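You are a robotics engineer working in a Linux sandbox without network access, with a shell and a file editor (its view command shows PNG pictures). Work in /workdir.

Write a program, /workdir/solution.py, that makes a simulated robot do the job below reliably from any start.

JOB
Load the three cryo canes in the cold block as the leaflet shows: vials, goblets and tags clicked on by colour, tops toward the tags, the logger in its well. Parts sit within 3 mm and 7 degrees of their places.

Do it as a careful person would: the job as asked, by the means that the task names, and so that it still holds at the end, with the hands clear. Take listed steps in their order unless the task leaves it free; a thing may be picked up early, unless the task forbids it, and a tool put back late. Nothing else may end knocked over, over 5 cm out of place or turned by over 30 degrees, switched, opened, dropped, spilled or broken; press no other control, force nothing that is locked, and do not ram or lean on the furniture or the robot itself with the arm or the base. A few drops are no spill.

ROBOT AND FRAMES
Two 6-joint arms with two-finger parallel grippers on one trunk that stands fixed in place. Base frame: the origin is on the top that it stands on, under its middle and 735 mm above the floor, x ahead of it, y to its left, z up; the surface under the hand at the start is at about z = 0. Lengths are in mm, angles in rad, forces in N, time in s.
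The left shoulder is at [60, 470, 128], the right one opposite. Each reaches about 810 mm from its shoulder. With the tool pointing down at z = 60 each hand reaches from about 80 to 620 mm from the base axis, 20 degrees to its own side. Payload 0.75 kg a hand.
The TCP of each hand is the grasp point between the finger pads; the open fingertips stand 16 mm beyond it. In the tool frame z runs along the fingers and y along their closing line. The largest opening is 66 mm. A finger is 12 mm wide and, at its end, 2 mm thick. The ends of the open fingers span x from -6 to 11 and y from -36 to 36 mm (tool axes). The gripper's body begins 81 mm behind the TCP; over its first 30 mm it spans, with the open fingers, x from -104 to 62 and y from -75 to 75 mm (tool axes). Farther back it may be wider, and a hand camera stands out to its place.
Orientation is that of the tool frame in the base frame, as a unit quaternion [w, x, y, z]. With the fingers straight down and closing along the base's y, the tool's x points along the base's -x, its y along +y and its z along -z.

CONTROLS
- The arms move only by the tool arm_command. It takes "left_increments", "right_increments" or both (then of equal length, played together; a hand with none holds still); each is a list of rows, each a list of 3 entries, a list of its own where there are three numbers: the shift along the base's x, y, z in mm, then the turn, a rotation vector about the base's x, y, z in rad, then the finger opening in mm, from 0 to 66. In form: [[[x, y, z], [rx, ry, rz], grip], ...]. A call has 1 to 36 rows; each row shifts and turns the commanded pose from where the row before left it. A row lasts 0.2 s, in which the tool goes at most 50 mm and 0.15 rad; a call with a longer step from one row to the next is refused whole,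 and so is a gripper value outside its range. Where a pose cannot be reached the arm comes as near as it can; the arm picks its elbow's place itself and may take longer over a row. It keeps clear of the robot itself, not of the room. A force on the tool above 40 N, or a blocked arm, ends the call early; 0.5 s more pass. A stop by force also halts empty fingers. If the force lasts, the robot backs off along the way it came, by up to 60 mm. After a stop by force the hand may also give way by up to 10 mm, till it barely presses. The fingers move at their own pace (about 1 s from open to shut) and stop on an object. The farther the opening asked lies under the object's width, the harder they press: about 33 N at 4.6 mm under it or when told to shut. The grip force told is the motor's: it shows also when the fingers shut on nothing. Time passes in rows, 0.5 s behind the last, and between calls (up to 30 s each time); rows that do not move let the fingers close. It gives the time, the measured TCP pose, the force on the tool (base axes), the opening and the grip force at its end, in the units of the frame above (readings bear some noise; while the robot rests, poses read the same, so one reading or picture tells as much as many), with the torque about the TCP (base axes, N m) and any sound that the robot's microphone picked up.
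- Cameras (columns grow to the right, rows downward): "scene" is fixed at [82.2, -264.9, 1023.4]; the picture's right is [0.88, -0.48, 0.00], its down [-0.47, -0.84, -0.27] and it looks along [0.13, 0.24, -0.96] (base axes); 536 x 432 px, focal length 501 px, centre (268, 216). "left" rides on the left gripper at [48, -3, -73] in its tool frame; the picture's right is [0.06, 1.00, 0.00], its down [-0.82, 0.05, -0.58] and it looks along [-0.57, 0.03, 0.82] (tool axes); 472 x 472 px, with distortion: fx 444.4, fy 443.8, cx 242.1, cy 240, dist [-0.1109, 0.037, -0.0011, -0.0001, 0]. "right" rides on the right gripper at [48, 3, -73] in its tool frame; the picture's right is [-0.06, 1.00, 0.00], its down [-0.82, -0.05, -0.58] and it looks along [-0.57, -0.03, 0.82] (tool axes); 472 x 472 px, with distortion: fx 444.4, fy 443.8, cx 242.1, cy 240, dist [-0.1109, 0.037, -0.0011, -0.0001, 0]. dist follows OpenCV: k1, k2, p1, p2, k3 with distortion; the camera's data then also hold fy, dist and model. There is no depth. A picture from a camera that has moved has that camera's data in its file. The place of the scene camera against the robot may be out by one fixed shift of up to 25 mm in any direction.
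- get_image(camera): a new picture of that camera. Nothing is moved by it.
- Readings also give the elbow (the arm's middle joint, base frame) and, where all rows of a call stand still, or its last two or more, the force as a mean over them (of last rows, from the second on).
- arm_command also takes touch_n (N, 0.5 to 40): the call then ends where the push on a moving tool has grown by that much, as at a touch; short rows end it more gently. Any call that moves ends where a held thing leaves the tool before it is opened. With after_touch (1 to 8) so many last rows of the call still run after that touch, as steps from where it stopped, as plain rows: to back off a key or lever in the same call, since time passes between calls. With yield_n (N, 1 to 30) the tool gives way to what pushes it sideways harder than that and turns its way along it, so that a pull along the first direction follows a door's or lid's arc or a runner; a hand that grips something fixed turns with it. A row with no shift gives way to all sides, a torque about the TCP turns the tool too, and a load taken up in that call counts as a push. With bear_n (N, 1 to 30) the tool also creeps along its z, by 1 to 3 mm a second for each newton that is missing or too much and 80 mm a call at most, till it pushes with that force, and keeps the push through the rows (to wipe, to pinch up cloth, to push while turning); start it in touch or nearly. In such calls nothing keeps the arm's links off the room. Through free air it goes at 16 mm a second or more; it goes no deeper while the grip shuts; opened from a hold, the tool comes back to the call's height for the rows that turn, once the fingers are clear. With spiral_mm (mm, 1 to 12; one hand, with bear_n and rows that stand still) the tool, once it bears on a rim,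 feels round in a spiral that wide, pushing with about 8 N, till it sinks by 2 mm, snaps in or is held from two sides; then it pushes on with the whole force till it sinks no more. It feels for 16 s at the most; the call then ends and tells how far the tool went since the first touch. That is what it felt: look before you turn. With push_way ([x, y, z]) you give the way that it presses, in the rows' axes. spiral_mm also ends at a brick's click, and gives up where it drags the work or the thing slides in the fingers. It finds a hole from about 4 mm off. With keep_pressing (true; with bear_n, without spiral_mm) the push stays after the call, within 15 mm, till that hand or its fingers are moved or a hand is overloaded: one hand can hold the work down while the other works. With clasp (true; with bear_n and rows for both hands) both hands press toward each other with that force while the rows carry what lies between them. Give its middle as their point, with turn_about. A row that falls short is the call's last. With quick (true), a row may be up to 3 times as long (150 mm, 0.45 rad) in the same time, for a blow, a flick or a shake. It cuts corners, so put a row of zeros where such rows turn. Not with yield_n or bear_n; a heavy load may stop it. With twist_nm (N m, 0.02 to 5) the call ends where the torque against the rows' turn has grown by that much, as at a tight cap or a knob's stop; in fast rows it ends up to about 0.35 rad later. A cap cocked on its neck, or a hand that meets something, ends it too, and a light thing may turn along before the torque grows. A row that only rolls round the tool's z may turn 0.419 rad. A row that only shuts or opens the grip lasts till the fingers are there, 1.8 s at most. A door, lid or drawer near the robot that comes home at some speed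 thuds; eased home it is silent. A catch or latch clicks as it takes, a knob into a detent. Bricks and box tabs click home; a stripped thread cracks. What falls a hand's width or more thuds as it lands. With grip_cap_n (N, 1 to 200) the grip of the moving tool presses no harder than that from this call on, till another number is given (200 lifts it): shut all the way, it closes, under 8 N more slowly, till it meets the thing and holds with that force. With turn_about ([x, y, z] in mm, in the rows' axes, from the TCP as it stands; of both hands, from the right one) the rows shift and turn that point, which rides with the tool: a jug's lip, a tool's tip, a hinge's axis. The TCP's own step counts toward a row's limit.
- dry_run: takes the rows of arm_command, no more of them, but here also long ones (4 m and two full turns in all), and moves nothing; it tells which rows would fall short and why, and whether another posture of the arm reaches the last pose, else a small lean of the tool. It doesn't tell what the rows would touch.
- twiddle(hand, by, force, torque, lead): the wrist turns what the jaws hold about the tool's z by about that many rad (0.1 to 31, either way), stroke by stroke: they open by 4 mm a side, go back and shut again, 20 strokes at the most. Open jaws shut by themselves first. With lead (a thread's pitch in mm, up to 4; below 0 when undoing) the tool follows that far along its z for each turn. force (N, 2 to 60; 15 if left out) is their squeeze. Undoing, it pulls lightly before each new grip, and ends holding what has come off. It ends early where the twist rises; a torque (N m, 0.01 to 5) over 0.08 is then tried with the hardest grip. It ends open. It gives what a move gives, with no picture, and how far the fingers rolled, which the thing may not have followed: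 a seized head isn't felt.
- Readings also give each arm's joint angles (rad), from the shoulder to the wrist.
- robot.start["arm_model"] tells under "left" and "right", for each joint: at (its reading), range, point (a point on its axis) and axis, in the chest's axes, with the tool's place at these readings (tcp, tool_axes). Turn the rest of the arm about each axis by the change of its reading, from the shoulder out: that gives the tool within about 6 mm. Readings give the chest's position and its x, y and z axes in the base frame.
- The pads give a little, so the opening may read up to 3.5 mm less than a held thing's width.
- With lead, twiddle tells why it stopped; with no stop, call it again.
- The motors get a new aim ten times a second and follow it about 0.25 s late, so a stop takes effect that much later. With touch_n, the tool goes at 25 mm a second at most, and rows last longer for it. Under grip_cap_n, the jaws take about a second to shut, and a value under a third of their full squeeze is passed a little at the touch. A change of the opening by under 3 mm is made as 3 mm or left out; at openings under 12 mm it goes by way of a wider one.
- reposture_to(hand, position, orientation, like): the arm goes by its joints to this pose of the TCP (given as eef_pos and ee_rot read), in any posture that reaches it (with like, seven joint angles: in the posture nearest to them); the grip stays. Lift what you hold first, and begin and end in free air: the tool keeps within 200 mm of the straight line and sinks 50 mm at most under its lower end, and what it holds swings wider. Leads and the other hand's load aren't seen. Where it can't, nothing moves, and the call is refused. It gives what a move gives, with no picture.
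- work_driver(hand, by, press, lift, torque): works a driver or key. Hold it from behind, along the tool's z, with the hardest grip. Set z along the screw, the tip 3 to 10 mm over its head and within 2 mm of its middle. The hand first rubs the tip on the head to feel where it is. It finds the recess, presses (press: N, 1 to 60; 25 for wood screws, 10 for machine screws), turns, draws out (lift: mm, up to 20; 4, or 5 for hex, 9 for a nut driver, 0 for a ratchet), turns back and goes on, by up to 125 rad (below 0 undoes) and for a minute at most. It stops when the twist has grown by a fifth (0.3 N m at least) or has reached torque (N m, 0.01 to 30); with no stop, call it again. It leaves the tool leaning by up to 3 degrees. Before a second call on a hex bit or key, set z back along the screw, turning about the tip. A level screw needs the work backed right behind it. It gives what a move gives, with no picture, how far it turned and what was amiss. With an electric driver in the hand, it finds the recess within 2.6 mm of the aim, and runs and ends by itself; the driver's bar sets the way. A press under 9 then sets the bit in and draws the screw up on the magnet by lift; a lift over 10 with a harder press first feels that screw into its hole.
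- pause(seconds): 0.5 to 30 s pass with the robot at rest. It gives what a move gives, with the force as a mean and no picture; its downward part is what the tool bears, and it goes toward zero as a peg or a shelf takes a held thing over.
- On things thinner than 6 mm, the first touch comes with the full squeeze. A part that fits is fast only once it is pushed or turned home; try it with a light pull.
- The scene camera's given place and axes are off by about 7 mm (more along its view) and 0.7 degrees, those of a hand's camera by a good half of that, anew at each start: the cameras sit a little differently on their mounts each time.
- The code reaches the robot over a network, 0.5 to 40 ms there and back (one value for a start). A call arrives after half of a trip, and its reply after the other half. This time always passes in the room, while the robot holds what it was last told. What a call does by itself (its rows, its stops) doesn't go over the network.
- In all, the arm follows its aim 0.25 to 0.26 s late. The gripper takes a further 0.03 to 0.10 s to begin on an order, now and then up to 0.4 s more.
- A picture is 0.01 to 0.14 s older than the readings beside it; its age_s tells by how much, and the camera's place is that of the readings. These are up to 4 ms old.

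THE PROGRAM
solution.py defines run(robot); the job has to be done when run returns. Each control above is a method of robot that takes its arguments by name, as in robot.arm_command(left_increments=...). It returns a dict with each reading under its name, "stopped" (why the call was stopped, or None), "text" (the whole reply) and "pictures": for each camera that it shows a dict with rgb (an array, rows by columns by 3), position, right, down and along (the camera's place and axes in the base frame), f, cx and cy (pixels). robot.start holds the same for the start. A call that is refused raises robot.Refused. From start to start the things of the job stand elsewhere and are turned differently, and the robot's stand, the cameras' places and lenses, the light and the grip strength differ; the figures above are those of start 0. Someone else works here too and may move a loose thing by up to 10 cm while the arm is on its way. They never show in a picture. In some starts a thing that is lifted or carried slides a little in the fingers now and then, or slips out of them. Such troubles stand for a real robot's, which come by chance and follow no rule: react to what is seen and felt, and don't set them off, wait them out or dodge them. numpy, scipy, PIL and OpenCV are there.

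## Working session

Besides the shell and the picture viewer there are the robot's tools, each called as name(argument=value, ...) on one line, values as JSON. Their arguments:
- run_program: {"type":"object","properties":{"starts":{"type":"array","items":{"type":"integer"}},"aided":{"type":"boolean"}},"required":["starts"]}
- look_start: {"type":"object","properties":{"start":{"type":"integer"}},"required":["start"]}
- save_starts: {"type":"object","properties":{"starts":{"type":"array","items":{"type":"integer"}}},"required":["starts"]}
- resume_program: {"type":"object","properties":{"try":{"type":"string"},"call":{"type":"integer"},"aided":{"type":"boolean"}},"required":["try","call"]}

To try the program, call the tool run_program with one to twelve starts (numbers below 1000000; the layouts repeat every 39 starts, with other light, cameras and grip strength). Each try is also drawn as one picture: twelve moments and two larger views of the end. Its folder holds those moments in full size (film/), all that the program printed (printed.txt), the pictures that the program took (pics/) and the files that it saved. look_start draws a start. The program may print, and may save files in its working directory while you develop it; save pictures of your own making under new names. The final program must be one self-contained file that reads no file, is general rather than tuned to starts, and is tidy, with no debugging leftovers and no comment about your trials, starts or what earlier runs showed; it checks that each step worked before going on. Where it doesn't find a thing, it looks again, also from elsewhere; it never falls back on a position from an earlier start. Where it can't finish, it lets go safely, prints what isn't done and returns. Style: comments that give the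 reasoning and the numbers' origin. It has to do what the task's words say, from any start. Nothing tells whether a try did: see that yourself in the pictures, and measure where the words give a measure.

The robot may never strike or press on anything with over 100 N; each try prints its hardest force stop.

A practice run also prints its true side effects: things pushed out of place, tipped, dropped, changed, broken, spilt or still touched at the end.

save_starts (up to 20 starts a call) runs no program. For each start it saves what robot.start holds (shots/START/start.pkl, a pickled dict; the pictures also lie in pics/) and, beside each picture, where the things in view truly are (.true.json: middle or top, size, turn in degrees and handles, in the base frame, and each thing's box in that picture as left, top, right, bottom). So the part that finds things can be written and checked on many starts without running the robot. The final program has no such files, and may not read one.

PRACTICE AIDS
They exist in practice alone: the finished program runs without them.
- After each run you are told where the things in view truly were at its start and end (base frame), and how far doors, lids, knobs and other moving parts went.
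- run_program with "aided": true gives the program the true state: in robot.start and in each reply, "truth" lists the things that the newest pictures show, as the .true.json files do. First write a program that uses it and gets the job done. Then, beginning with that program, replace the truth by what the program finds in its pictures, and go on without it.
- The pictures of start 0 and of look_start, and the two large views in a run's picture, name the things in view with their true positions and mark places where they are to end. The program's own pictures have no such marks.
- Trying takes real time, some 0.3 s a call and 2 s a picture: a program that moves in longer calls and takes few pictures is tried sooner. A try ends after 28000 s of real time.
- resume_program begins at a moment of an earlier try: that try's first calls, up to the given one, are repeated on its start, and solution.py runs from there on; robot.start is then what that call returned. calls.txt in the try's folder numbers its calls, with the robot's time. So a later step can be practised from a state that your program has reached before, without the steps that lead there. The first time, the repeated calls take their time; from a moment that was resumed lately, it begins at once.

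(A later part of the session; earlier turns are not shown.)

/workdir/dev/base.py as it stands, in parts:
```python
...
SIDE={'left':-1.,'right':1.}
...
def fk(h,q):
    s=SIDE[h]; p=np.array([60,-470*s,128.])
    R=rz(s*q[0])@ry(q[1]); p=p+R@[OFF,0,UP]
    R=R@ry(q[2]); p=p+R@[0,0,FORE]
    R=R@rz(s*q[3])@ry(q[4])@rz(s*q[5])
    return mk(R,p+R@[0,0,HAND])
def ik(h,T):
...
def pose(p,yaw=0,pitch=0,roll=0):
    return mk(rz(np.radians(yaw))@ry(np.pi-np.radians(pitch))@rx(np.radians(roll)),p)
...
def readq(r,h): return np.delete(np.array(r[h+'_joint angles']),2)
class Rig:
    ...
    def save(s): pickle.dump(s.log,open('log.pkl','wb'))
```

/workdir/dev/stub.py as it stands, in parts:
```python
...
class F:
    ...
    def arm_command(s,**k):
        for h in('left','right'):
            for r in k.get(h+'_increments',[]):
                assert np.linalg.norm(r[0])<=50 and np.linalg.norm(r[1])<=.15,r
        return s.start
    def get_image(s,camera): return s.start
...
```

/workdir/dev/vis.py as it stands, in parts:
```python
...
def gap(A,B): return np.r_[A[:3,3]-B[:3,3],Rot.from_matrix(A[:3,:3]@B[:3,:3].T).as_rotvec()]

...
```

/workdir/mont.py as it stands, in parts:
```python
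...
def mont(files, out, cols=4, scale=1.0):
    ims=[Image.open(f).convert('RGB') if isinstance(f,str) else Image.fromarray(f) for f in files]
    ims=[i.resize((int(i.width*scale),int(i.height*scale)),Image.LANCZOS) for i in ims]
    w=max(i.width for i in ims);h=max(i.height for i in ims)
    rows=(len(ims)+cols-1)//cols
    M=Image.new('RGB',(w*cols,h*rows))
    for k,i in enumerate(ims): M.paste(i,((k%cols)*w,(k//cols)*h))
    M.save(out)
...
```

```bash
cd /workdir; cat dev/ba.py; cat dev/e1.py; cat dev/stub.py; cat mont.py util.py; ls shots/1 shots/1/pics; cat shots/1/pics/*scene.true.json | head -c 2500
```

```text
import sys; sys.path[:0]=['/workdir','/workdir/dev']
from kit import *
from mont import mont
from scipy.optimize import least_squares
import os
L=pickle.load(open('runs/007_start1/log.pkl','rb'))
ids=[i for i,e in enumerate(L) if e['kind']=='pic' and e['h']!='scene' and i<108]
pics={i:Picture(L[i]['pic']) for i in ids}
for p in pics.values(): p.hide_fingers()
def mount(i): return inv(readT(L[i]['r'],L[i]['h']))@pics[i].given
M={h:mount([i for i in ids if L[i]['h']==h][0]) for h in SIDE}
def pred(h,q,x): return fk(h,q+x[:6])@nudge(np.eye(4),x[6:12])@M[h]
def calib(h,I):
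    def res(x): return np.r_[np.concatenate([gap(pred(h,readq(L[i]['r'],h),x),pics[i].T)*[1,1,1,150,150,150] for i in I]),x[:6]/.05,x[6:9]/3,x[9:]/.01]
    return least_squares(res,np.zeros(12),loss='soft_l1',f_scale=2).x
p=dict(P0)
if os.path.exists('dev/ba.pkl'):
    p1,Ts=pickle.load(open('dev/ba.pkl','rb')); p.update(p1)
    for i in ids: pics[i].T=Ts[i]
else:
    B=world(p); sc={}
    for i in ids:
        E=fit(pics[i],B,iso(8,3),wide=True); sc[i]=E['score'] if E else 0
    for h in SIDE:
        x=calib(h,[i for i in ids if L[i]['h']==h and sc[i]>.5]); print(h,np.degrees(x[:6]),x[6:9],np.degrees(x[9:]))
        for i in ids:
            if L[i]['h']==h: pics[i].T=pred(h,readq(L[i]['r'],h),x)
for a in sys.argv[2:]:
    k,v=a.split('='); p[k]=float(v)
keys=list(p)
for it in range(int(sys.argv[1])):
    B=world(p); counts=[b.shape.counts for b in B]
    Bd=[world({**p,k:p[k]+.01},counts) for k in keys]
    H=np.eye(len(keys))/1.5**2; b=np.zeros(len(keys)); sc=[]; Es={}
    for i in ids:
        pic=pics[i]; E=fit(pic,B,iso(3,1.2)); Es[i]=E
        if E is None: continue
        sc.append(E['score'])
        if E['score']<.35: continue
        E=outline(pic,B); R=8 if it<2 else 4
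        uv,n,g,S=profiles(pic,E,R); pos,w=peaks(S,R); k=(w*np.exp(-.5*(pos/(R*.5))**2)).argmax(1); ar=np.arange(len(k)); r=pos[ar,k]
        wt=w[ar,k]/(1+(r/(R*.4))**2)
        def pts(W):
            out=np.zeros_like(E['P'])
            for j,bb in enumerate(W):
                m=E['who']==j
                if m.any(): out[m]=apply(bb.T,bb.shape.edges(apply(inv(bb.T),pic.T[:3,3]))[0][E['idx'][m]])
            return out
        Pb=pts(B); Jp=np.stack([((pts(W)-Pb)*g).sum(1)*100 for W in Bd],1)
        Jc=-np.c_[g,np.cross(E['P']-pic.T[:3,3],g)]
        A=Jc.T@(Jc*wt[:,None])+np.linalg.inv(iso(3,1.2)); Bm=Jc.T@(Jp*wt[:,None]); K=np.linalg.solve(A,Bm)
        H+=Jp.T@(Jp*wt[:,None])-Bm.T@K; b+=Jp.T@(wt*r)-K.T@(Jc.T@(wt*r))
    d=np.linalg.solve(H,b)
    for k,v in zip(keys,d): p[k]+=v
    print(it,np.mean(sc).round(3),np.abs(d).max().round(2))
print(' '.join(f'{k}={v:.2f}' for k,v in p.items()))
pickle.dump((p,{i:pics[i].T for i in ids}),open('dev/ba.pkl','wb'))
print({i:round(float(E['score']),2) for i,E in Es.items() if E})
pickle.dump(Es,open('dev/Es.pkl','wb'))
def run(robot):
    R=Rig(robot)
    try:
        def v(h,p,*a,g=None): R.go(h,pose(p,*a),g); R.pic(h)
        R.go('left',pose([300,420,250]))
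        R.go('right',pose([300,-380,250])); R.pic('scene')
        h='right'
        v(h,[300,-150,250],0,-30); v(h,[260,-80,200],90,-15); v(h,[260,-150,150],90,0)
        v(h,[260,-225,150],0,-20); v(h,[380,-225,100],0,-20); v(h,[300,-225,90],0,-20); v(h,[210,-225,90],0,-20)
        v(h,[210,-225,60],90,10); v(h,[270,-225,60],90,10); v(h,[330,-225,60],90,10); v(h,[390,-225,60],90,10); v(h,[440,-225,60],90,10)
        v(h,[420,-225,60],0,0); v(h,[330,-185,60],0,0);v(h,[330,-225,60],0,0); v(h,[400,-315,50],0,0); v(h,[420,-315,50],90,0)
        v(h,[400,-225,130],0,0)
        v(h,[244,-130,100],90,0); v(h,[300,-115,75],90,0); v(h,[300,-105,75],0,0); v(h,[220,-110,70],0,0);v(h,[244,-100,80],180,0);v(h,[244,-100,80],90,0)
        for g in (40,20,13,0,66): v(h,[244,-100,80],90,0,g=g)
        v(h,[244,-40,80],90,0);v(h,[244,30,80],90,0);v(h,[244,100,80],90,15)
        R.go(h,pose([244,-100,200],90,0))
        v(h,[400,-200,200],70,30); v(h,[450,-260,200],80,30)
        R.go(h,pose([300,-380,250]))
        h='left'
        v(h,[300,250,250],0,-30); v(h,[260,150,200],-90,-15); v(h,[260,200,150],-90,0)
        v(h,[244,150,80],-90,0); v(h,[244,140,80],0,0); v(h,[244,140,80],80,0); v(h,[244,140,150],80,-10)
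        v(h,[320,235,60],0,0); v(h,[314,235,50],-90,0); v(h,[314,235,36],-90,0);v(h,[314,235,50],80,0); v(h,[380,280,100],0,-20);v(h,[230,280,100],0,-20)
        v(h,[400,150,60],0,0)
        R.go(h,pose([380,200,200],-70,0))
        v(h,[430,280,200],-70,30)
        R.go(h,pose([244,100,200],-90,0))
        # small steps
        p=np.array([244,100,80.]); v(h,p,-90,0)
        for ax in range(3):
            for d in (2,2,2,2,-2,-2,-2,-2,-2,-2,-2,-2,2,2,2,2):
                p[ax]+=d; R.go(h,pose(p,-90,0))
                if d: R.pic(h)
    finally: R.save()
import sys,pickle,numpy as np,io,contextlib
sys.path.insert(0,'/workdir')
import solution as S
from scipy.spatial.transform import Rotation as Rot
class F:
    Refused=RuntimeError
    def __init__(s): s.start=pickle.load(open(f'/workdir/shots/{sys.argv[1]}/start.pkl','rb'))
    def arm_command(s,**k):
        for h in('left','right'):
            for r in k.get(h+'_increments',[]):
                assert np.linalg.norm(r[0])<=50 and np.linalg.norm(r[1])<=.15,r
        return s.start
    def get_image(s,camera): return s.start
S.Rig.save=lambda s:None
with contextlib.redirect_stdout(io.StringIO()): S.run(F())
print('ok')
import sys, numpy as np
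from PIL import Image
def mont(files, out, cols=4, scale=1.0):
    ims=[Image.open(f).convert('RGB') if isinstance(f,str) else Image.fromarray(f) for f in files]
    ims=[i.resize((int(i.width*scale),int(i.height*scale)),Image.LANCZOS) for i in ims]
    w=max(i.width for i in ims);h=max(i.height for i in ims)
    rows=(len(ims)+cols-1)//cols
    M=Image.new('RGB',(w*cols,h*rows))
    for k,i in enumerate(ims): M.paste(i,((k%cols)*w,(k//cols)*h))
    M.save(out)
if __name__=='__main__':
    mont(sys.argv[4:],sys.argv[1],int(sys.argv[2]),float(sys.argv[3]))
import json, pickle, numpy as np, cv2
from PIL import Image
from scipy.spatial.transform import Rotation as Rot
from mont import mont
np.set_printoptions(precision=2,suppress=True,linewidth=170)
def loadpic(path):
    d=json.load(open(path.replace('.png','.json')))
    d={k:(np.array(v,float) if isinstance(v,list) else v) for k,v in d.items()}
    d['rgb']=np.array(Image.open(path).convert('RGB'))
    return d
def camT(p):
    T=np.eye(4);R=np.stack([p['right'],p['down'],p['along']],1)
    u,_,vt=np.linalg.svd(R);T[:3,:3]=u@vt;T[:3,3]=p['position'];return T
def proj(p,T,X):
    c=(np.asarray(X,float)-T[:3,3])@T[:3,:3]
    x=c[...,0]/c[...,2];y=c[...,1]/c[...,2]
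    if 'dist' in p:
        k1,k2,p1,p2,k3=p['dist'];r2=x*x+y*y;g=1+k1*r2+k2*r2*r2
        x,y=x*g+2*p1*x*y+p2*(r2+2*x*x),y*g+p1*(r2+2*y*y)+2*p2*x*y
    return np.stack([p['f']*x+p['cx'],p.get('fy',p['f'])*y+p['cy']],-1)
def rect(p,T,z,x0,x1,y0,y1,s):
    xs=np.arange(x1,x0,-1/s);ys=np.arange(y1,y0,-1/s)
    X=np.stack(np.broadcast_arrays(xs[:,None],ys[None,:],z),-1)
    uv=proj(p,T,X).astype(np.float32)
    return cv2.remap(p['rgb'],uv[...,0],uv[...,1],cv2.INTER_CUBIC)
def grid(im,x1,y1,s,step):
    im=im.copy()
    for x in range(int(x1)//step*step,int(x1-im.shape[0]/s),-step):
        v=int(round((x1-x)*s));cv2.line(im,(0,v),(12,v),(255,255,0),1);cv2.putText(im,str(x),(13,v+4),0,.4,(255,255,0),1)
    for y in range(int(y1)//step*step,int(y1-im.shape[1]/s),-step):
        u=int(round((y1-y)*s));cv2.line(im,(u,0),(u,12),(255,255,0),1);cv2.putText(im,str(y),(u-12,24),0,.4,(255,255,0),1)
    return im
shots/1:
pics
start.pkl

shots/1/pics:
000_left.json
000_left.png
000_left.true.json
000_right.json
000_right.png
000_right.true.json
000_scene.json
000_scene.png
000_scene.true.json
{"time_s": 0.0, "things": [{"name": "red cane", "centre": [325.0, -225.0, 22.0], "size": [290.0, 17.0, 12.0], "yaw": 180.0, "tilt": 0, "foot_top_z": [16.0, 28.0], "box": [391, 207, 459, 341]}, {"name": "blue cane", "centre": [325.0, -265.0, 22.0], "size": [290.0, 17.0, 12.0], "yaw": 180.0, "tilt": 0, "foot_top_z": [16.0, 28.0], "box": [410, 216, 478, 351]}, {"name": "green cane", "centre": [325.0, -185.0, 22.0], "size": [290.0, 17.0, 12.0], "yaw": 180.0, "tilt": 0, "foot_top_z": [16.0, 28.0], "box": [371, 198, 441, 331]}, {"name": "temperature logger", "centre": [456.0, -85.0, 31.0], "size": [18.0, 18.0, 46.0], "yaw": -12.0, "tilt": 0, "foot_top_z": [8.0, 54.0], "box": [389, 173, 397, 184]}, {"name":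 "red vial", "centre": [176.0, 268.0, 14.0], "size": [47.0, 13.0, 13.0], "yaw": 76.0, "tilt": 11, "foot_top_z": [7.0, 22.0], "box": [160, 212, 181, 232]}, {"name": "red vial", "centre": [272.0, 315.0, 14.0], "size": [47.0, 13.0, 13.0], "yaw": 90.0, "tilt": 3, "foot_top_z": [8.0, 21.0], "box": [164, 165, 186, 180]}, {"name": "red vial", "centre": [314.0, 235.0, 14.0], "size": [47.0, 13.0, 13.0], "yaw": -90.0, "tilt": 3, "foot_top_z": [8.0, 21.0], "box": [207, 165, 230, 180]}, {"name": "red vial", "centre": [338.0, 344.0, 14.0], "size": [47.0, 13.0, 13.0], "yaw": 2.0, "tilt": 11, "foot_top_z": [7.0, 22.0], "box": [171, 129, 187, 151]}, {"name": "red vial", "centre": [398.0, 315.0, 14.0], "size": [47.0, 13.0, 13.0], "yaw": -90.0, "tilt": 3, "foot_top_z": [8.0, 21.0], "box": [195, 115, 216, 130]}, {"name": "blue vial", "centre": [223.0, 360.0, 14.0], "size": [47.0, 13.0, 13.0], "yaw": 165.0, "tilt": 11, "foot_top_z": [7.0, 22.0], "box": [134, 172, 154, 192]}, {"name": "blue vial", "centre": [272.0, 235.0, 14.0], "size": [47.0, 13.0, 13.0], "yaw": -90.0, "tilt": 3, "foot_top_z": [8.0, 21.0], "box": [197, 182, 220, 197]}, {"name": "blue vial", "centre": [288.0, 396.0, 14.0], "size": [47.0, 13.0, 13.0], "yaw": -153.0, "tilt": 11, "foot_top_z": [7.0, 22.0], "box": [142, 137, 150, 160]}, {"name": "blue vial", "centre": [356.0, 235.0, 14.0], "size": [47.0, 13.0, 13.0], "yaw": 90.0, "tilt": 3, "foot_top_z": [8.0, 21.0], "box": [217, 148, 240, 163]}, {"name": "blue vial", "centre": [402.0, 204.0, 14.0], "size": [47.0, 13.0, 13.0], "yaw": 25.0, "tilt": 11, "foot_top_z": [7.0, 22.0], "box": [248, 133, 256, 156]}, {"name": "straw goblet", "centre": [397.0, -315.0, 14.0], "size": [118.0, 13.0, 13.0], "yaw": 180.0, "tilt": 4, "foot_top_z": [8.0, 21.0], "box": [468, 234, 496, 28
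```

View /workdir/start0/pics/000_scene.png

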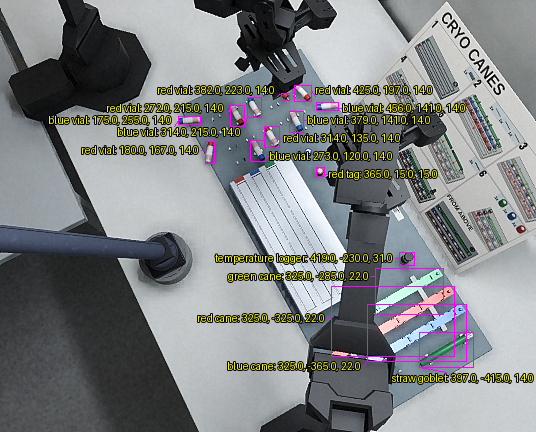

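```bash
cd /workdir; export OMP_NUM_THREADS=1; python3 -c "
import pickle,numpy as np
from mont import mont
L=pickle.load(open('runs/007_start1/log.pkl','rb'))
ids=[i for i,e in enumerate(L) if e['kind']=='pic']
print(ids[:56])
sel=[3,19,23,29,35,43,70,80,84,90,92,100]
sel=[min(ids,key=lambda j:abs(j-s)) for s in sel]
print(sel)
mont([np.ascontiguousarray(L[i]['pic']['rgb'][::-1,::-1]) if L[i]['h']!='scene' else L[i]['pic']['rgb'] for i in sel],'v/a.png',4,.9)
"
```

```text
[3, 5, 7, 9, 11, 13, 15, 17, 19, 21, 23, 25, 27, 29, 31, 33, 35, 37, 39, 41, 43, 45, 47, 49, 51, 53, 55, 57, 59, 61, 63, 65, 67, 70, 72, 75, 77, 79, 81, 83, 85, 87, 89, 91, 93, 95, 97, 99, 101, 104, 107, 109, 111, 113, 115, 117]
[3, 19, 23, 29, 35, 43, 70, 79, 83, 89, 91, 99]
```

View /workdir/v/a.png

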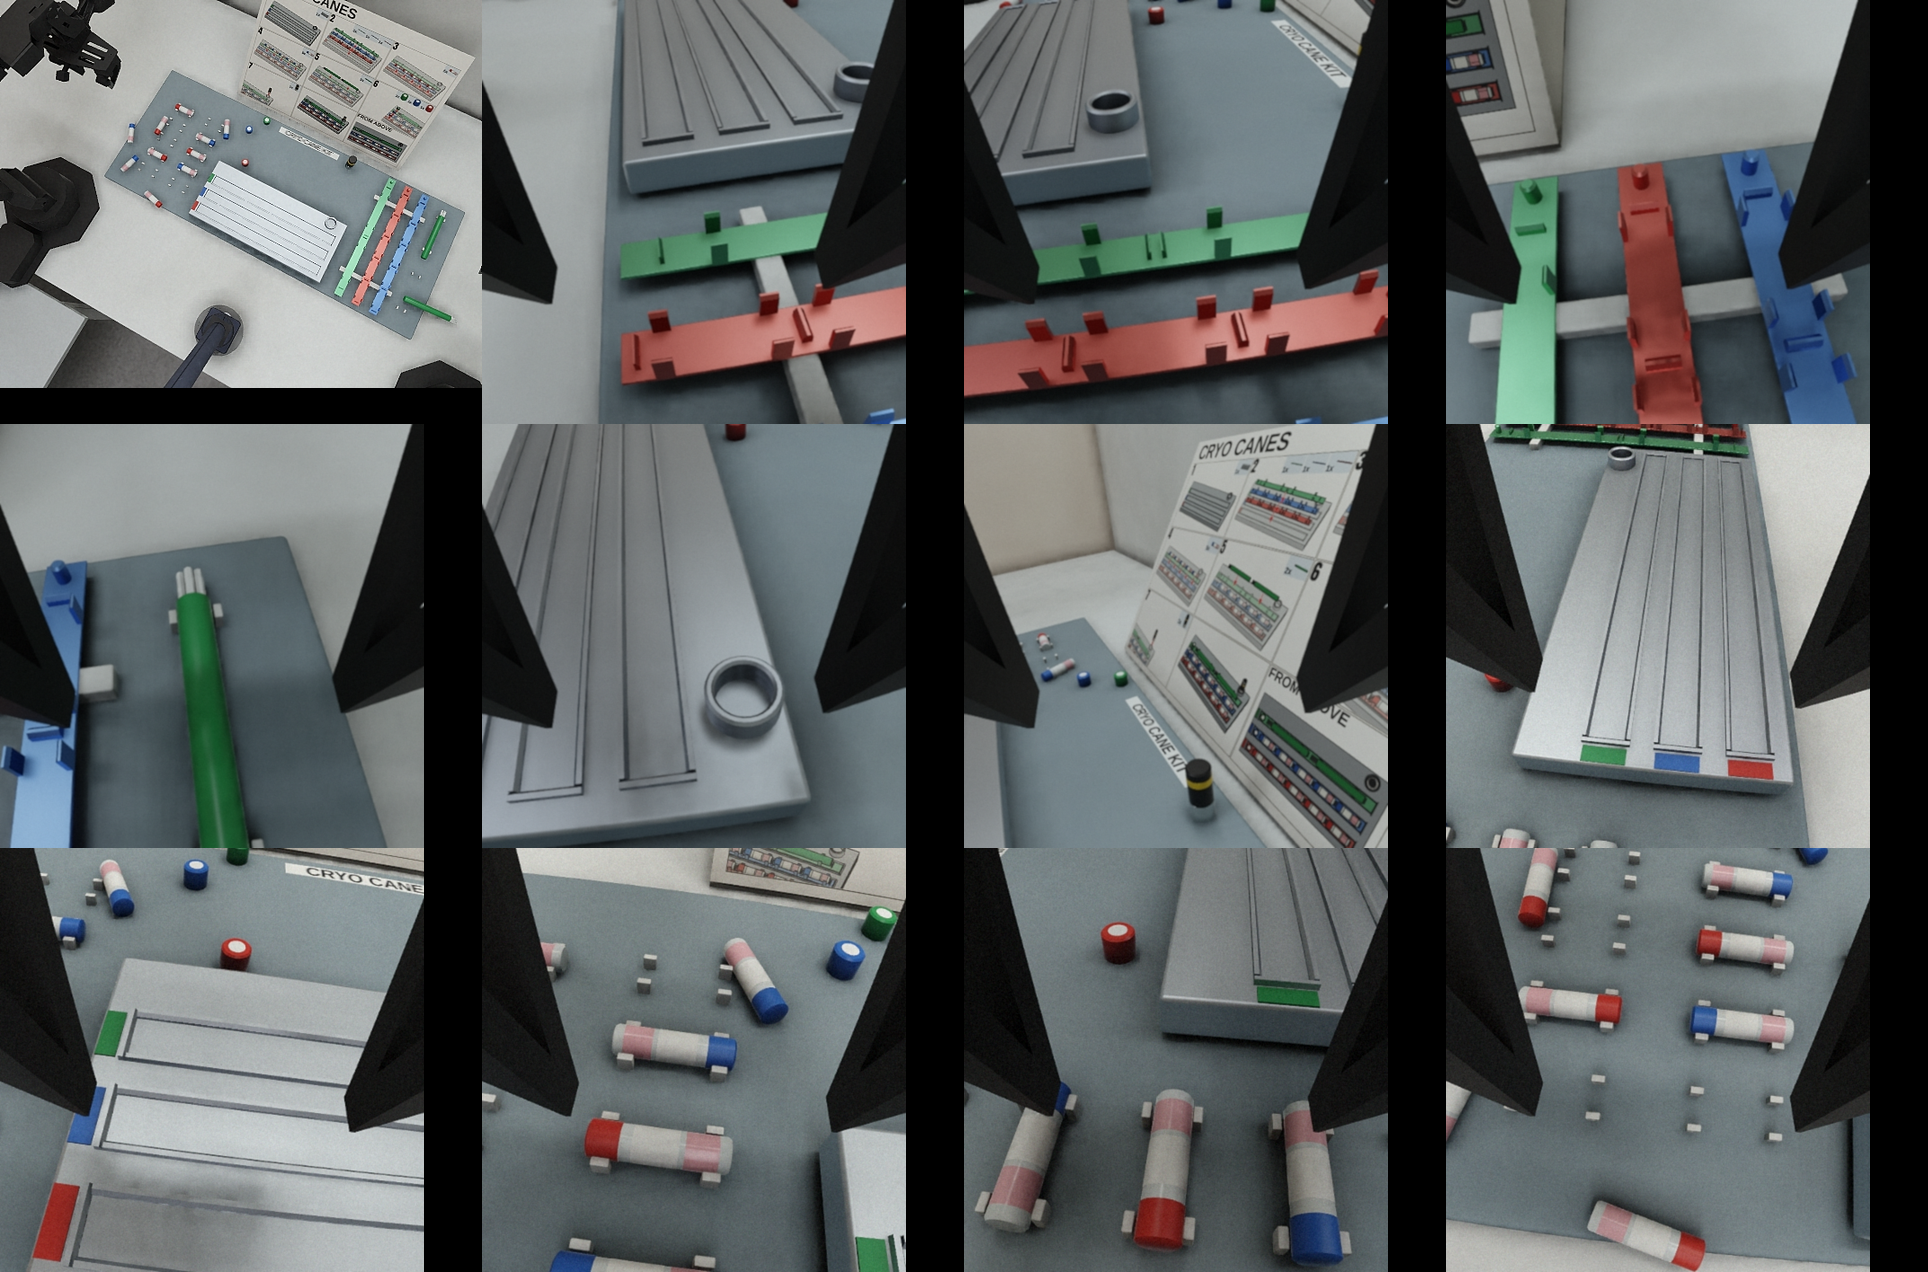

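```bash
cd /workdir; export OMP_NUM_THREADS=1; cat > dev/t4.py <<'E'
import sys; sys.path[:0]=['/workdir','/workdir/dev']
from vis import *
L=pickle.load(open('runs/007_start1/log.pkl','rb'))
def jac(h,q):
    T=fk(h,q); return np.stack([gap(fk(h,q+1e-5*e),T)/1e-5 for e in np.eye(6)],1)
print(L[5]['r']['text'][:1500])
for h in SIDE:
    rows=[];qp=readq(L[0]['r'],h)
    for e in L:
        if e['kind']=='move' and e['h']==h:
            r=e['r'];q=readq(r,h);c=ik(h,e['cmd']);J=jac(h,q)
            w=np.r_[np.array(r.get(h+'_mean force',r[h+'_contact_force']))/1000,r[h+'_wrist_torque']]
            rows.append(np.r_[c-q,-J.T@w,q-qp,q]);qp=q
    A=np.array(rows)
    for j in range(6):
        q=A[:,18:]
        X=np.c_[A[:,6+j],np.ones(len(A))]
        b=np.linalg.lstsq(X,A[:,j],rcond=None)[0]
        print(h,j,'kp',round(1/b[0],1),'off',round(b[1]*1e3,1),'res',np.std(X@b-A[:,j]).round(4)*1e3,'sd lag',A[:,j].std().round(4)*1e3,'sd tau',A[:,6+j].std().round(3))
    np.save(f'dev/A_{h}.npy',A)
import matplotlib
E
python3 dev/t4.py
```

```text
clock: 15.4
left_eef_pos: [300.2, 418.8, 250.5]
left_ee_rot: [-0.002, 0.001, 1.0, -0.002]
left_contact_force: [4.0, -1.6, 1.8]
left_mean force: [4.84, -1.38, 2.7]
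left_wrist_torque: [0.06, 0.15, 0.0]
left_opening: 65.9
left_grip_force: 0.0
left_joint angles: [0.206, -0.37, 0.0, 1.871, 0.005, 1.646, 0.204]
left_elbow: [8.0, 481.1, 429.1]
right_eef_pos: [299.4, -152.2, 254.8]
right_ee_rot: [-0.256, 0.006, 0.967, 0.002]
right_contact_force: [-8.2, -7.7, -5.0]
right_mean force: [-8.51, -7.47, -5.71]
right_wrist_torque: [0.1, -0.25, -0.11]
right_opening: 65.9
right_grip_force: 0.2
right_joint angles: [0.75, 0.379, 0.0, 1.045, 0.403, 2.07, 0.894]
right_elbow: [181.9, -355.9, 385.2]
right joints allow a turn about the tool's z of: [2.094, -3.84]
chest position: [0.1, 0.0, 128.0]
chest axes: [[1.0, 0.0, 0.0], [0.0, 1.0, 0.0], [0.0, 0.0, 1.0]]
left 0 kp 158.3 off 5.2 res 4.6 sd lag 4.7 sd tau 0.157
left 1 kp 190.9 off -2.8 res 8.7 sd lag 9.6 sd tau 0.762
left 2 kp 347.0 off -8.0 res 4.4 sd lag 6.8999999999999995 sd tau 1.846
left 3 kp 35.5 off -12.3 res 8.5 sd lag 8.8 sd tau 0.083
left 4 kp -488.9 off -1.3 res 5.0 sd lag 5.5 sd tau 1.053
left 5 kp -280.6 off 11.5 res 8.3 sd lag 8.3 sd tau 0.025
right 0 kp 287.5 off 10.2 res 4.8 sd lag 4.8999999999999995 sd tau 0.289
right 1 kp -130.1 off 0.2 res 10.5 sd lag 11.1 sd tau 0.472
right 2 kp 500.1 off 3.0 res 13.5 sd lag 14.4 sd tau 2.536
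right 3 kp 104.3 off -16.6 res 8.8 sd lag 8.9 sd tau 0.128
right 4 kp 892.9 off -26.0 res 16.7 sd lag 16.8 sd tau 1.612
right 5 kp -70.9 off 11.9 res 10.0 sd lag 10.1 sd tau 0.037Traceback (most recent call last):
  File "/workdir/dev/t4.py", line 21, in <module>
    import matplotlib
ModuleNotFoundError: No module named 'matplotlib'
```

```bash
cd /workdir; export OMP_NUM_THREADS=1; python3 -c "
import numpy as np
np.set_printoptions(precision=0,suppress=True,linewidth=200)
for h in ('right','left'):
    A=np.load(f'dev/A_{h}.npy')
    print(h)
    for a in A[:42]: print(' '.join(f'{x*1e3:4.0f}' for x in a[:6]),' | ',' '.join(f'{x*1e3:5.0f}' for x in a[12:18]),' | ',' '.join(f'{x:5.2f}' for x in a[18:]))
"
```

```text
right
  17   -4   25  -12  -28   20  |   -775 -1106  1459    10  -347  -773  |   0.34 -0.33  1.82  0.01  1.66  0.34
   5   13   -1   -2   -2  -10  |    408   712  -775   391   408   555  |   0.75  0.38  1.04  0.40  2.07  0.89
  12  -10   35  -23  -41    3  |    384    87   -38  -492  -148 -1344  |   1.13  0.47  1.01 -0.09  1.92 -0.45
   8  -16   21  -21  -39   10  |   -130  -361   695   110  -554  -119  |   1.00  0.10  1.70  0.02  1.37 -0.57
   7    1    7   -4  -12    2  |   -271   -51    99   216   185  1269  |   0.73  0.05  1.80  0.24  1.55  0.70
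   6   24  -19  -10   -2   -3  |   -176   330  -307   -43     6  -164  |   0.56  0.38  1.49  0.19  1.56  0.54
   8    4   -1   -4  -11    3  |    106  -168   307    28  -144    66  |   0.66  0.22  1.80  0.22  1.42  0.60
   9   15    1   -1  -18   -2  |    171  -204   260    47   -97   138  |   0.83  0.01  2.06  0.27  1.32  0.74
  21    8   13  -30  -50   28  |     96  -164   271   -98  -465 -1478  |   0.93 -0.15  2.33  0.17  0.85 -0.74
  16   15   -0  -24  -40   23  |   -160   112  -122    19    27  -173  |   0.77 -0.04  2.21  0.19  0.88 -0.91
  13    9    2  -20  -40   15  |   -121   136  -170     7    54  -117  |   0.65  0.10  2.04  0.20  0.93 -1.03
  10    5    4  -20  -41   16  |    -92   143  -202     2    75   -86  |   0.56  0.24  1.84  0.20  1.01 -1.11
  10    2    5  -18  -38   13  |    -61   128  -194    -4    75   -47  |   0.50  0.37  1.64  0.20  1.08 -1.16
   8    1  -12  -12    2   15  |     94     0     7  -183    49  1744  |   0.59  0.37  1.65  0.01  1.13  0.58
   4    9  -12   -9   -6   11  |    218  -133   194    -3   -61   218  |   0.81  0.23  1.84  0.01  1.07  0.80
   4    8   -8   -9   -9    6  |    -75   -79   112     0   -34   -70  |   0.73  0.15  1.96  0.01  1.04  0.73
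   9   24  -17  -14  -10   14  |   -314    27   -14     5   -19  -317  |   0.42  0.18  1.94  0.01  1.02  0.41
   9    7   11  -21  -51   18  |    -21    69  -105     7    67 -1596  |   0.40  0.25  1.84  0.02  1.09 -1.18
  10   -2  -15  -17   -3   11  |    216   -10  -236    -4   233  1795  |   0.61  0.24  1.60  0.02  1.32  0.61
  10   -9   12  -23  -35   14  |    451   -63   178     6  -103 -1123  |   1.06  0.18  1.78  0.02  1.22 -0.51
   7   11   -0  -23  -35   13  |    -96   138  -131     0   -15   -97  |   0.97  0.32  1.65  0.02  1.20 -0.61
   3   24  -26   -3    4    5  |     17    12   -14   -20   -25  1591  |   0.99  0.33  1.64  0.00  1.18  0.98
   1    7  -10   -2   -7    1  |    166  -103   187    -1   -71   168  |   1.15  0.23  1.82  0.00  1.10  1.15
  -1   -3   20    2  -57   -9  |    -42    53  -131    -4   108 -3175  |   1.11  0.28  1.69 -0.00  1.21 -2.02
  11   -3    8  -24  -31   29  |    -12     0    12    26   -26  1533  |   1.10  0.28  1.70  0.02  1.19 -0.49
  11   -3    8  -26  -31   29  |      0     0     0     2     0     0  |   1.10  0.28  1.70  0.03  1.19 -0.49
  11   -3    8  -24  -33   21  |      0     0     0    -2     2     8  |   1.10  0.28  1.70  0.02  1.19 -0.48
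  13   -3    8  -26  -33   24  |     -2     0     0     2     0    -3  |   1.10  0.28  1.70  0.03  1.19 -0.48
  13   -3    2  -26  -26   24  |      0     0     6     0    -7     0  |   1.10  0.28  1.71  0.03  1.18 -0.48
  13   -3    2  -24  -29   24  |      0     0     0    -2     3     0  |   1.10  0.28  1.71  0.02  1.19 -0.48
  11   11   -8  -24  -18   17  |     59   155  -257     0    87    64  |   1.16  0.43  1.45  0.02  1.27 -0.42
  12   11  -14  -24  -15   12  |     51   241  -408     0   170    56  |   1.21  0.67  1.04  0.02  1.44 -0.36
  12   10  -17  -23  -23   16  |     12    85  -128    91  -192   -12  |   1.22  0.76  0.92  0.12  1.25 -0.38
   9  -24   27  -26  -30    7  |   -118  -551   485   -89   310   -91  |   1.10  0.21  1.40  0.03  1.56 -0.47
  15  -22   26  -14  -54   10  |   -592  -191   334   379  -501  -389  |   0.51  0.02  1.74  0.41  1.06 -0.86
  12   -5   16   -8  -48   -2  |   -229   100  -136   101   196  -377  |   0.28  0.12  1.60  0.51  1.25 -1.23
  24   -2   21  -19  -14   22  |     56  -452   225  -487   393  1571  |   0.34 -0.34  1.82  0.02  1.65  0.34
left
  -1   -4    7   -5   -6    1  |   -166  -215   293     7   -89  -166  |   0.21 -0.37  1.87  0.01  1.65  0.20
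   3    6   -7    6    5    1  |    366   518  -471   297   377   445  |   0.57  0.15  1.40  0.30  2.02  0.65
   9    0    5  -13   -4    2  |    496    68     3  -414  -269 -1153  |   1.07  0.22  1.40 -0.11  1.75 -0.50
   4  -18    3  -12   -8    8  |   -139  -240   480   124  -447  -142  |   0.93 -0.02  1.88  0.01  1.31 -0.65
   7    6    2  -12  -10   16  |    113   162    16     0  -199   108  |   1.04  0.14  1.90  0.01  1.11 -0.54
  -3   11  -19    7   10   -1  |     23    21   -14   -19   -10  1601  |   1.06  0.16  1.88 -0.01  1.10  1.06
  -8   -1   -0   17  -18  -13  |      5    12   -19   -10    28  1408  |   1.07  0.17  1.86 -0.02  1.13  2.47
 -11  -23   -0   20  -14  -14  |    -59  -138   -31   125    61  -103  |   1.01  0.03  1.83  0.11  1.19  2.37
  -3   13   -9   -2    4   -2  |   -273    77   181  -106  -178 -1631  |   0.74  0.11  2.01  0.00  1.01  0.74
  10    7    2  -12  -10   16  |     -1    12    21    10   -23 -1577  |   0.74  0.12  2.04  0.01  0.99 -0.84
  10    9   -1  -14  -11   17  |      0    25    21     2   -45    -1  |   0.74  0.15  2.06  0.01  0.94 -0.84
 -10  -16   -3   19  -14  -18  |     20    -2   -16   -33    49  3002  |   0.76  0.14  2.04 -0.02  0.99  2.16
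  -2   12  -19    3   11   -5  |   -300   166  -412   167   525 -1732  |   0.46  0.31  1.63  0.15  1.51  0.43
  -1   -2   -1    5   -3   -4  |    217  -370   503    67  -157   170  |   0.67 -0.06  2.13  0.21  1.36  0.60
   1   11  -25   -0    2   -4  |     80   513  -625  -215  -164   160  |   0.75  0.45  1.51  0.00  1.19  0.76
   3  -17   -7  -12    1    3  |    -56  -234   -98    12   342 -1283  |   0.70  0.22  1.41  0.01  1.54 -0.52
   5  -21    5   -8  -17   10  |   -424  -215   362   466  -415  -584  |   0.27  0.01  1.77  0.48  1.12 -1.11
   8    4  -12  -17    1   14  |    827   175  -330  -461   408   633  |   1.10  0.18  1.44  0.02  1.53 -0.47
   9    6   -3  -16   -3   15  |     -1    89   274    -1  -370    -1  |   1.10  0.27  1.71  0.02  1.16 -0.48
   5    6   -7  -16   -2   14  |      0     2     0     0     0    -4  |   1.10  0.27  1.71  0.02  1.16 -0.48
   5    8  -11  -16   -0   13  |     -4     1     0     0     0    -3  |   1.10  0.27  1.71  0.02  1.16 -0.48
   3    7  -15  -16    1   13  |     -3     4     0     0     0    -4  |   1.09  0.28  1.71  0.02  1.16 -0.49
   6    6  -15  -16    3   13  |     -7     3    -4     0     0    -5  |   1.09  0.28  1.71  0.02  1.16 -0.49
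  10    4  -13  -16    1   18  |      0     0     2     0     0     0  |   1.09  0.28  1.71  0.02  1.16 -0.49
  12    2   -9  -16   -0   19  |      3    -1     0     0     0     3  |   1.09  0.28  1.71  0.02  1.16 -0.49
  11   -1   -5  -16   -2   19  |      5     0     0     0     0     4  |   1.09  0.28  1.71  0.02  1.16 -0.48
   9   -3   -3  -16   -3   19  |      6     0     2     0     0     5  |   1.10  0.28  1.71  0.02  1.16 -0.48
  11   -6   -2  -16   -4   19  |      3     0     3     0     0     4  |   1.10  0.28  1.72  0.02  1.16 -0.48
  10   -9   -2  -16   -4   18  |      5     0     4     0    -2     5  |   1.11  0.28  1.72  0.02  1.16 -0.47
  10  -11   -3  -16   -3   20  |      4     0     5     0    -2     3  |   1.11  0.28  1.73  0.02  1.16 -0.47
  10  -14   -4  -16   -3   17  |      5     0     5     0    -1     7  |   1.12  0.28  1.73  0.02  1.15 -0.46
   5  -11   -8  -16   -2   13  |      0     0     0     0     0     0  |   1.12  0.28  1.73  0.02  1.15 -0.46
   4   -9  -12  -16   -1   11  |     -3     0     0     0     0    -3  |   1.11  0.28  1.73  0.02  1.15 -0.46
   4   -6  -15  -16    1   12  |     -4     0    -1     0     0    -5  |   1.11  0.28  1.73  0.02  1.15 -0.47
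   4   -3  -17  -16    2   14  |     -5     0    -2     0     0    -6  |   1.10  0.28  1.73  0.02  1.15 -0.47
   2   -9   -9  -16   -1   12  |      0     0     0     0     0    -1  |   1.10  0.28  1.73  0.02  1.15 -0.48
   4  -14   -4  -16   -3   12  |     -4     0     3     0     0    -2  |   1.10  0.28  1.73  0.02  1.15 -0.48
   5  -17   -3  -16   -4   14  |     -3    -2     7     0    -2    -4  |   1.10  0.28  1.74  0.02  1.15 -0.48
   5  -18   -2  -16   -5   13  |     -2    -5     7     0    -2    -1  |   1.10  0.27  1.75  0.02  1.15 -0.48
   7  -12  -10  -16   -2   15  |      0     0     0     0     0     0  |   1.10  0.27  1.75  0.02  1.15 -0.48
   9   -5  -18  -16    1   17  |      0    -2     0     0     0     0  |   1.10  0.27  1.75  0.02  1.15 -0.48
  11    0  -16  -16    1   18  |      0     0   -10     0     2     1  |   1.10  0.27  1.74  0.02  1.15 -0.48
```

```bash
cd /workdir; export OMP_NUM_THREADS=1; cat > dev/e2.py <<'E'
def run(robot):
    log=[]; h='right'
    def rec(tag,r,c=None): log.append(dict(tag=tag,r={k:v for k,v in r.items() if k not in('pictures',)},c=None if c is None else c.copy())); return r
    def quat(R): x,y,z,w=Rot.from_matrix(R).as_quat(); return [w,x,y,z]
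    try:
        rec('start',robot.start)
        rec('zero',robot.arm_command(right_increments=[[[0,0,0],[0,0,0],66]]*3))
        T=pose([244,-100,110],90,0); c=ik(h,T)
        r=robot.reposture_to(hand=h,position=list(T[:3,3]),orientation=quat(T[:3,:3])); rec('rep',r,c); print(r['text'])
        def to(c2,tag,n=1,hold=0,g=66):
            A,B=fk(h,c),fk(h,c2); c[:]=c2
            return rec(tag,robot.arm_command(right_increments=[[list((B[:3,3]-A[:3,3])/n),list(Rot.from_matrix(B[:3,:3]@A[:3,:3].T).as_rotvec()/n),g]]*n+[[[0,0,0],[0,0,0],g]]*hold),c)
        to(c.copy(),'zero',3)
        d=np.array([1,1,-1,1,1,1.])
        for s in [4]*12+[-4]*16+[4]*16: to(c+d*s/1000,'st')
        for t in(1,3,10): rec('pause',robot.pause(seconds=t),c)
        for s in (-60,60,-15,-15,-15,-15,30,30):
            to(c+d*s/1000,'big',2); to(c.copy(),'zero'); rec('pause',robot.pause(seconds=2),c)
        for s in (-60,60):
            to(c+d*s/1000,'slow',12); to(c.copy(),'zero'); rec('pause',robot.pause(seconds=2),c)
        for s in [1]*8: to(c+d*s/1000,'tiny')
        for g in(20,66,0): to(c.copy(),'grip',g=g)
        T=pose([244,-100,110],90,0)
        r=robot.reposture_to(hand=h,position=list(T[:3,3]),orientation=quat(T[:3,:3])); c=ik(h,T); rec('rep',r,c)
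        r=robot.arm_command(right_increments=[[[0,0,-5],[0,0,0],0]]*20,touch_n=5); rec('touch',r); print(r['text'])
        def pic(): log.append(dict(tag='pic',pic=robot.get_image(camera=h)['pictures'][h],r=log[-1]['r'],c=None))
        pic()
        for f in (5,15,30):
            r=robot.arm_command(right_increments=[[[0,0,0],[0,0,0],0]]*15,bear_n=f,keep_pressing=True); rec('bear',r); print(r['text']); pic()
        r=robot.arm_command(right_increments=[[[0,0,0],[0,0,0],0]]*15,bear_n=30); rec('bear',r); print(r['text']); pic()
        for k in range(10): rec('up',robot.arm_command(right_increments=[[[0,0,4],[0,0,0],0]]))
        pic()
        for k in range(16): 
            r=rec('down',robot.arm_command(right_increments=[[[0,0,-4],[0,0,0],0]]*1+[[[0,0,0],[0,0,0],0]]*3))
            if r['stopped']: print(r['text']); break
        pic()
        rec('up',robot.arm_command(right_increments=[[[0,0,20],[0,0,0],0]]*4))
    finally: pickle.dump(log,open('log.pkl','wb'))
E
cat dev/base.py dev/e2.py > solution.py
```

```text
(no output)
```

run_program(starts=[1,3], aided=true)

```text
start 1: the program ran to its end; ended at 149 s after 126 calls; force stops 1, the hardest at 46 N; side effects: none; picture: runs/008_start1/film.png
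truly, at the start (base frame, mm): red cane middle [325.0, -225.0, 22.0], turned 180.0 degrees; blue cane middle [325.0, -265.0, 22.0], turned 180.0 degrees; green cane middle [325.0, -185.0, 22.0], turned 180.0 degrees; temperature logger middle [456.0, -85.0, 31.0], turned -12.0 degrees; red vial middle [176.0, 268.0, 14.0], turned 76.0 degrees; red vial middle [272.0, 315.0, 14.0], turned 90.0 degrees; red vial middle [314.0, 235.0, 14.0], turned -90.0 degrees; red vial middle [338.0, 344.0, 14.0], turned 2.0 degrees; red vial middle [398.0, 315.0, 14.0], turned -90.0 degrees; blue vial middle [223.0, 360.0, 14.0], turned 165.0 degrees; blue vial middle [272.0, 235.0, 14.0], turned -90.0 degrees; blue vial middle [288.0, 396.0, 14.0], turned -153.0 degrees; blue vial middle [356.0, 235.0, 14.0], turned 90.0 degrees; blue vial middle [402.0, 204.0, 14.0], turned 25.0 degrees; straw goblet middle [397.0, -315.0, 14.0], turned 180.0 degrees; red tag middle [349.0, 127.0, 15.0], turned 42.0 degrees
truly, at the end (base frame, mm): red cane middle [325.0, -225.0, 22.0], turned 180.0 degrees; blue cane middle [325.0, -265.0, 22.0], turned 180.0 degrees; green cane middle [325.0, -185.0, 22.0], turned 180.0 degrees; temperature logger middle [456.0, -85.0, 31.0], turned -12.0 degrees; red vial middle [176.0, 268.0, 14.0], turned 76.0 degrees; red vial middle [272.0, 315.0, 14.0], turned 90.0 degrees; red vial middle [314.0, 235.0, 14.0], turned -90.0 degrees; red vial middle [338.0, 344.0, 14.0], turned 2.0 degrees; red vial middle [398.0, 315.0, 14.0], turned -90.0 degrees; blue vial middle [223.0, 360.0, 14.0], turned 165.0 degrees; blue vial middle [272.0, 235.0, 14.0], turned -90.0 degrees; blue vial middle [288.0, 396.0, 14.0], turned -153.0 degrees; blue vial middle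 [356.0, 235.0, 14.0], turned 90.0 degrees; blue vial middle [402.0, 204.0, 14.0], turned 25.0 degrees; straw goblet middle [397.0, -314.0, 14.0], turned 180.0 degrees; red tag middle [349.0, 127.0, 15.0], turned 42.0 degrees
bow: [71.1, 466.1, 434.0]
right_eef_pos: [245.2, -99.7, 42.5]
right_ee_rot: [0.004, -0.706, 0.708, 0.002]
right_contact_force: [-2.7, -6.2, 32.0]
right_mean force: [-3.13, -6.67, 32.37]
right_still pressing with: 30
right_wrist_torque: [-0.65, 0.25, -0.06]
right_opening: 0.0
right_grip_force: 25.3
right_joint angles: [1.107, 0.326, 0.0, 1.77, 0.002, 1.035, -0.463]
right_elbow: [128.0, -332.8, 393.1]
right joints allow a turn about the tool's z of: [3.491, -2.443]
chest position: [0.1, 0.0, 128.0]
chest axes: [[1.0, 0.0, 0.0003], [0.0, 1.0, -0.0001], [-0.0003, 0.0001, 1.0]]
clock: 126.5
left_eef_pos: [345.4, 359.1, 279.0]
left_ee_rot: [-0.006, 0.0, 1.0, 0.004]
left_contact_force: [-2.1, 0.4, -0.6]
left_mean force: [-0.58, 0.42, -0.51]
left_wrist_torque: [-0.1, -0.08, -0.03]
left_opening: 65.9
left_grip_force: 0.1
left_joint angles: [0.372, -0.155, 0.0, 1.576, -0.002, 1.735, 0.37]
left_elbow: [71.1, 466.1, 434.0]
right_eef_pos: [245.2, -99.6, 42.5]
right_ee_rot: [0.004, -0.706, 0.708, 0.002]
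right_contact_force: [-3.0, -7.4, 33.4]
right_mean force: [-3.53, -7.04, 33.39]
right_wrist_torque: [-0.67, 0.27, -0.07]
right_opening: 0.0
right_grip_force: 25.2
right_joint angles: [1.107, 0.326, 0.0, 1.77, 0.002, 1.035, -0.463]
right_elbow: [128.0, -332.8, 393.1]
right joints allow a turn about the tool's z of: [3.491, -2.443]
chest position: [0.1, 0.0, 128.0]
chest axes: [[1.0, 0.0, 0.0003], [0.0, 1.0, -0.0001], [-0.0003, 0.0001, 1.0]]
clock: 148.0
left_eef_pos: [345.3, 359.1, 279.0]
left_ee_rot: [-0.006, 0.0, 1.0, 0.004]
left_contact_force: [-0.3, 0.5, -0.2]
left_mean force: [-0.21, 0.24, -1.34]
left_wrist_torque: [-0.07, -0.1, -0.03]
left_opening: 65.9
left_grip_force: 0.2
left_joint angles: [0.372, -0.155, 0.0, 1.576, -0.002, 1.735, 0.37]
left_elbow: [71.1, 466.1, 434.0]
right_eef_pos: [243.9, -99.2, 42.8]
right_ee_rot: [0.006, -0.705, 0.709, 0.001]
right_contact_force: [-0.3, -0.5, 0.3]
right_mean force: [-4.58, -9.07, 39.99]
right_wrist_torque: [0.01, 0.1, -0.03]
right_opening: 0.0
right_grip_force: 0.1
right_joint angles: [1.112, 0.325, 0.0, 1.773, -0.002, 1.033, -0.456]
right_elbow: [128.0, -334.1, 393.1]
right joints allow a turn about the tool's z of: [3.491, -2.618]
chest position: [0.1, 0.0, 128.0]
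chest axes: [[1.0, 0.0, 0.0], [0.0, 1.0, 0.0], [0.0, 0.0, 1.0]]
stops so far: 1, the hardest at 46 N
stopped in row 3 (right hand): the force on the tool passed its limit at 46 N (the readings are from after the stop); the commanded pose is now the measured one

start 3: the program ran to its end; ended at 149 s after 126 calls; force stops 1, the hardest at 46 N; side effects: none; picture: runs/008_start3/film.png
truly, at the start (base frame, mm): red cane middle [325.0, -225.0, 22.0], turned 180.0 degrees; blue cane middle [325.0, -265.0, 22.0], turned 180.0 degrees; green cane middle [325.0, -185.0, 22.0], turned 180.0 degrees; temperature logger middle [383.0, 1.0, 31.0], turned -148.0 degrees; red vial middle [162.0, 256.0, 12.0], turned 178.0 degrees; red vial middle [257.0, 377.0, 14.0], turned -161.0 degrees; red vial middle [314.0, 235.0, 14.0], turned -90.0 degrees; red vial middle [356.0, 315.0, 14.0], turned -90.0 degrees; red vial middle [388.0, 376.0, 14.0], turned -119.0 degrees; blue vial middle [194.0, 318.0, 14.0], turned 78.0 degrees; blue vial middle [272.0, 235.0, 14.0], turned -90.0 degrees; blue vial middle [301.0, 316.0, 14.0], turned -36.0 degrees; blue vial middle [356.0, 235.0, 14.0], turned 90.0 degrees; blue vial middle [398.0, 235.0, 14.0], turned -90.0 degrees; straw goblet middle [257.0, -315.0, 14.0], turned 180.0 degrees; straw goblet middle [397.0, -315.0, 14.0], turned 180.0 degrees
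truly, at the end (base frame, mm): red cane middle [325.0, -225.0, 22.0], turned 180.0 degrees; blue cane middle [325.0, -265.0, 22.0], turned 180.0 degrees; green cane middle [325.0, -185.0, 22.0], turned 180.0 degrees; temperature logger middle [383.0, 1.0, 31.0], turned -148.0 degrees; red vial middle [162.0, 256.0, 12.0], turned 178.0 degrees; red vial middle [257.0, 377.0, 14.0], turned -161.0 degrees; red vial middle [314.0, 235.0, 14.0], turned -90.0 degrees; red vial middle [356.0, 315.0, 14.0], turned -90.0 degrees; red vial middle [388.0, 376.0, 14.0], turned -119.0 degrees; blue vial middle [194.0, 318.0, 14.0], turned 78.0 degrees; blue vial middle [272.0, 235.0, 14.0], turned -90.0 degrees; blue vial middle [301.0, 316.0, 14.0], turned -36.0 degrees; blue vial middle [356.0, 235.0, 14.0], turned 90.0 degrees; blue vial middle [398.0, 235.0, 14.0], turned -90.0 degrees; straw goblet middle [257.0, -314.0, 14.0], turned 180.0 degrees; red tag middle [396.0, 101.0, 15.0], turned 35.0 degrees
lbow: [83.0, 443.0, 432.1]
right_eef_pos: [243.3, -101.2, 46.7]
right_ee_rot: [-0.003, 0.708, -0.707, 0.0]
right_contact_force: [-5.2, -9.4, 34.0]
right_mean force: [-4.36, -8.76, 32.52]
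right_still pressing with: 30
right_wrist_torque: [-0.54, 0.25, -0.03]
right_opening: 0.0
right_grip_force: 22.8
right_joint angles: [1.11, 0.316, 0.0, 1.77, -0.002, 1.049, -0.461]
right_elbow: [127.1, -335.9, 395.1]
right joints allow a turn about the tool's z of: [3.491, -2.443]
chest position: [-0.1, 0.1, 128.2]
chest axes: [[1.0, 0.0, 0.0003], [0.0, 1.0, -0.0001], [-0.0003, 0.0001, 1.0]]
clock: 126.1
left_eef_pos: [272.3, 226.6, 304.9]
left_ee_rot: [-0.005, 0.002, 1.0, 0.006]
left_contact_force: [-0.8, 1.5, -0.9]
left_mean force: [-0.35, 0.77, -0.48]
left_wrist_torque: [0.0, 0.09, -0.02]
left_opening: 66.1
left_grip_force: 0.0
left_joint angles: [0.853, -0.08, 0.0, 1.407, 0.0, 1.833, 0.85]
left_elbow: [83.0, 443.0, 432.1]
right_eef_pos: [243.4, -101.1, 46.7]
right_ee_rot: [0.003, -0.707, 0.707, 0.0]
right_contact_force: [-5.4, -8.9, 33.0]
right_mean force: [-4.76, -9.55, 33.15]
right_wrist_torque: [-0.57, 0.29, -0.12]
right_opening: 0.0
right_grip_force: 22.3
right_joint angles: [1.11, 0.316, 0.0, 1.77, -0.002, 1.049, -0.461]
right_elbow: [127.1, -335.9, 395.1]
right joints allow a turn about the tool's z of: [3.491, -2.443]
chest position: [-0.1, 0.1, 128.2]
chest axes: [[1.0, 0.0, 0.0003], [0.0, 1.0, -0.0001], [-0.0003, 0.0001, 1.0]]
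clock: 147.5
left_eef_pos: [272.3, 226.6, 304.9]
left_ee_rot: [-0.005, 0.002, 1.0, 0.006]
left_contact_force: [-0.4, 0.3, -1.0]
left_mean force: [0.57, 0.83, -0.99]
left_wrist_torque: [0.01, 0.1, -0.02]
left_opening: 66.1
left_grip_force: 0.0
left_joint angles: [0.853, -0.08, 0.0, 1.407, 0.0, 1.833, 0.85]
left_elbow: [82.9, 444.0, 432.1]
right_eef_pos: [244.1, -101.3, 47.0]
right_ee_rot: [0.003, -0.707, 0.708, -0.001]
right_contact_force: [-0.1, -0.5, -0.8]
right_mean force: [-5.42, -10.09, 38.35]
right_wrist_torque: [0.26, -0.03, -0.04]
right_opening: 0.0
right_grip_force: 0.1
right_joint angles: [1.108, 0.318, 0.0, 1.768, -0.003, 1.052, -0.459]
right_elbow: [127.0, -335.1, 394.1]
right joints allow a turn about the tool's z of: [3.491, -2.443]
chest position: [-0.1, 0.1, 128.2]
chest axes: [[1.0, 0.0, 0.0], [0.0, 1.0, 0.0], [0.0, 0.0, 1.0]]
stops so far: 1, the hardest at 46 N
stopped in row 3 (right hand): the force on the tool passed its limit at 46 N (the readings are from after the stop); the commanded pose is now the measured one
```

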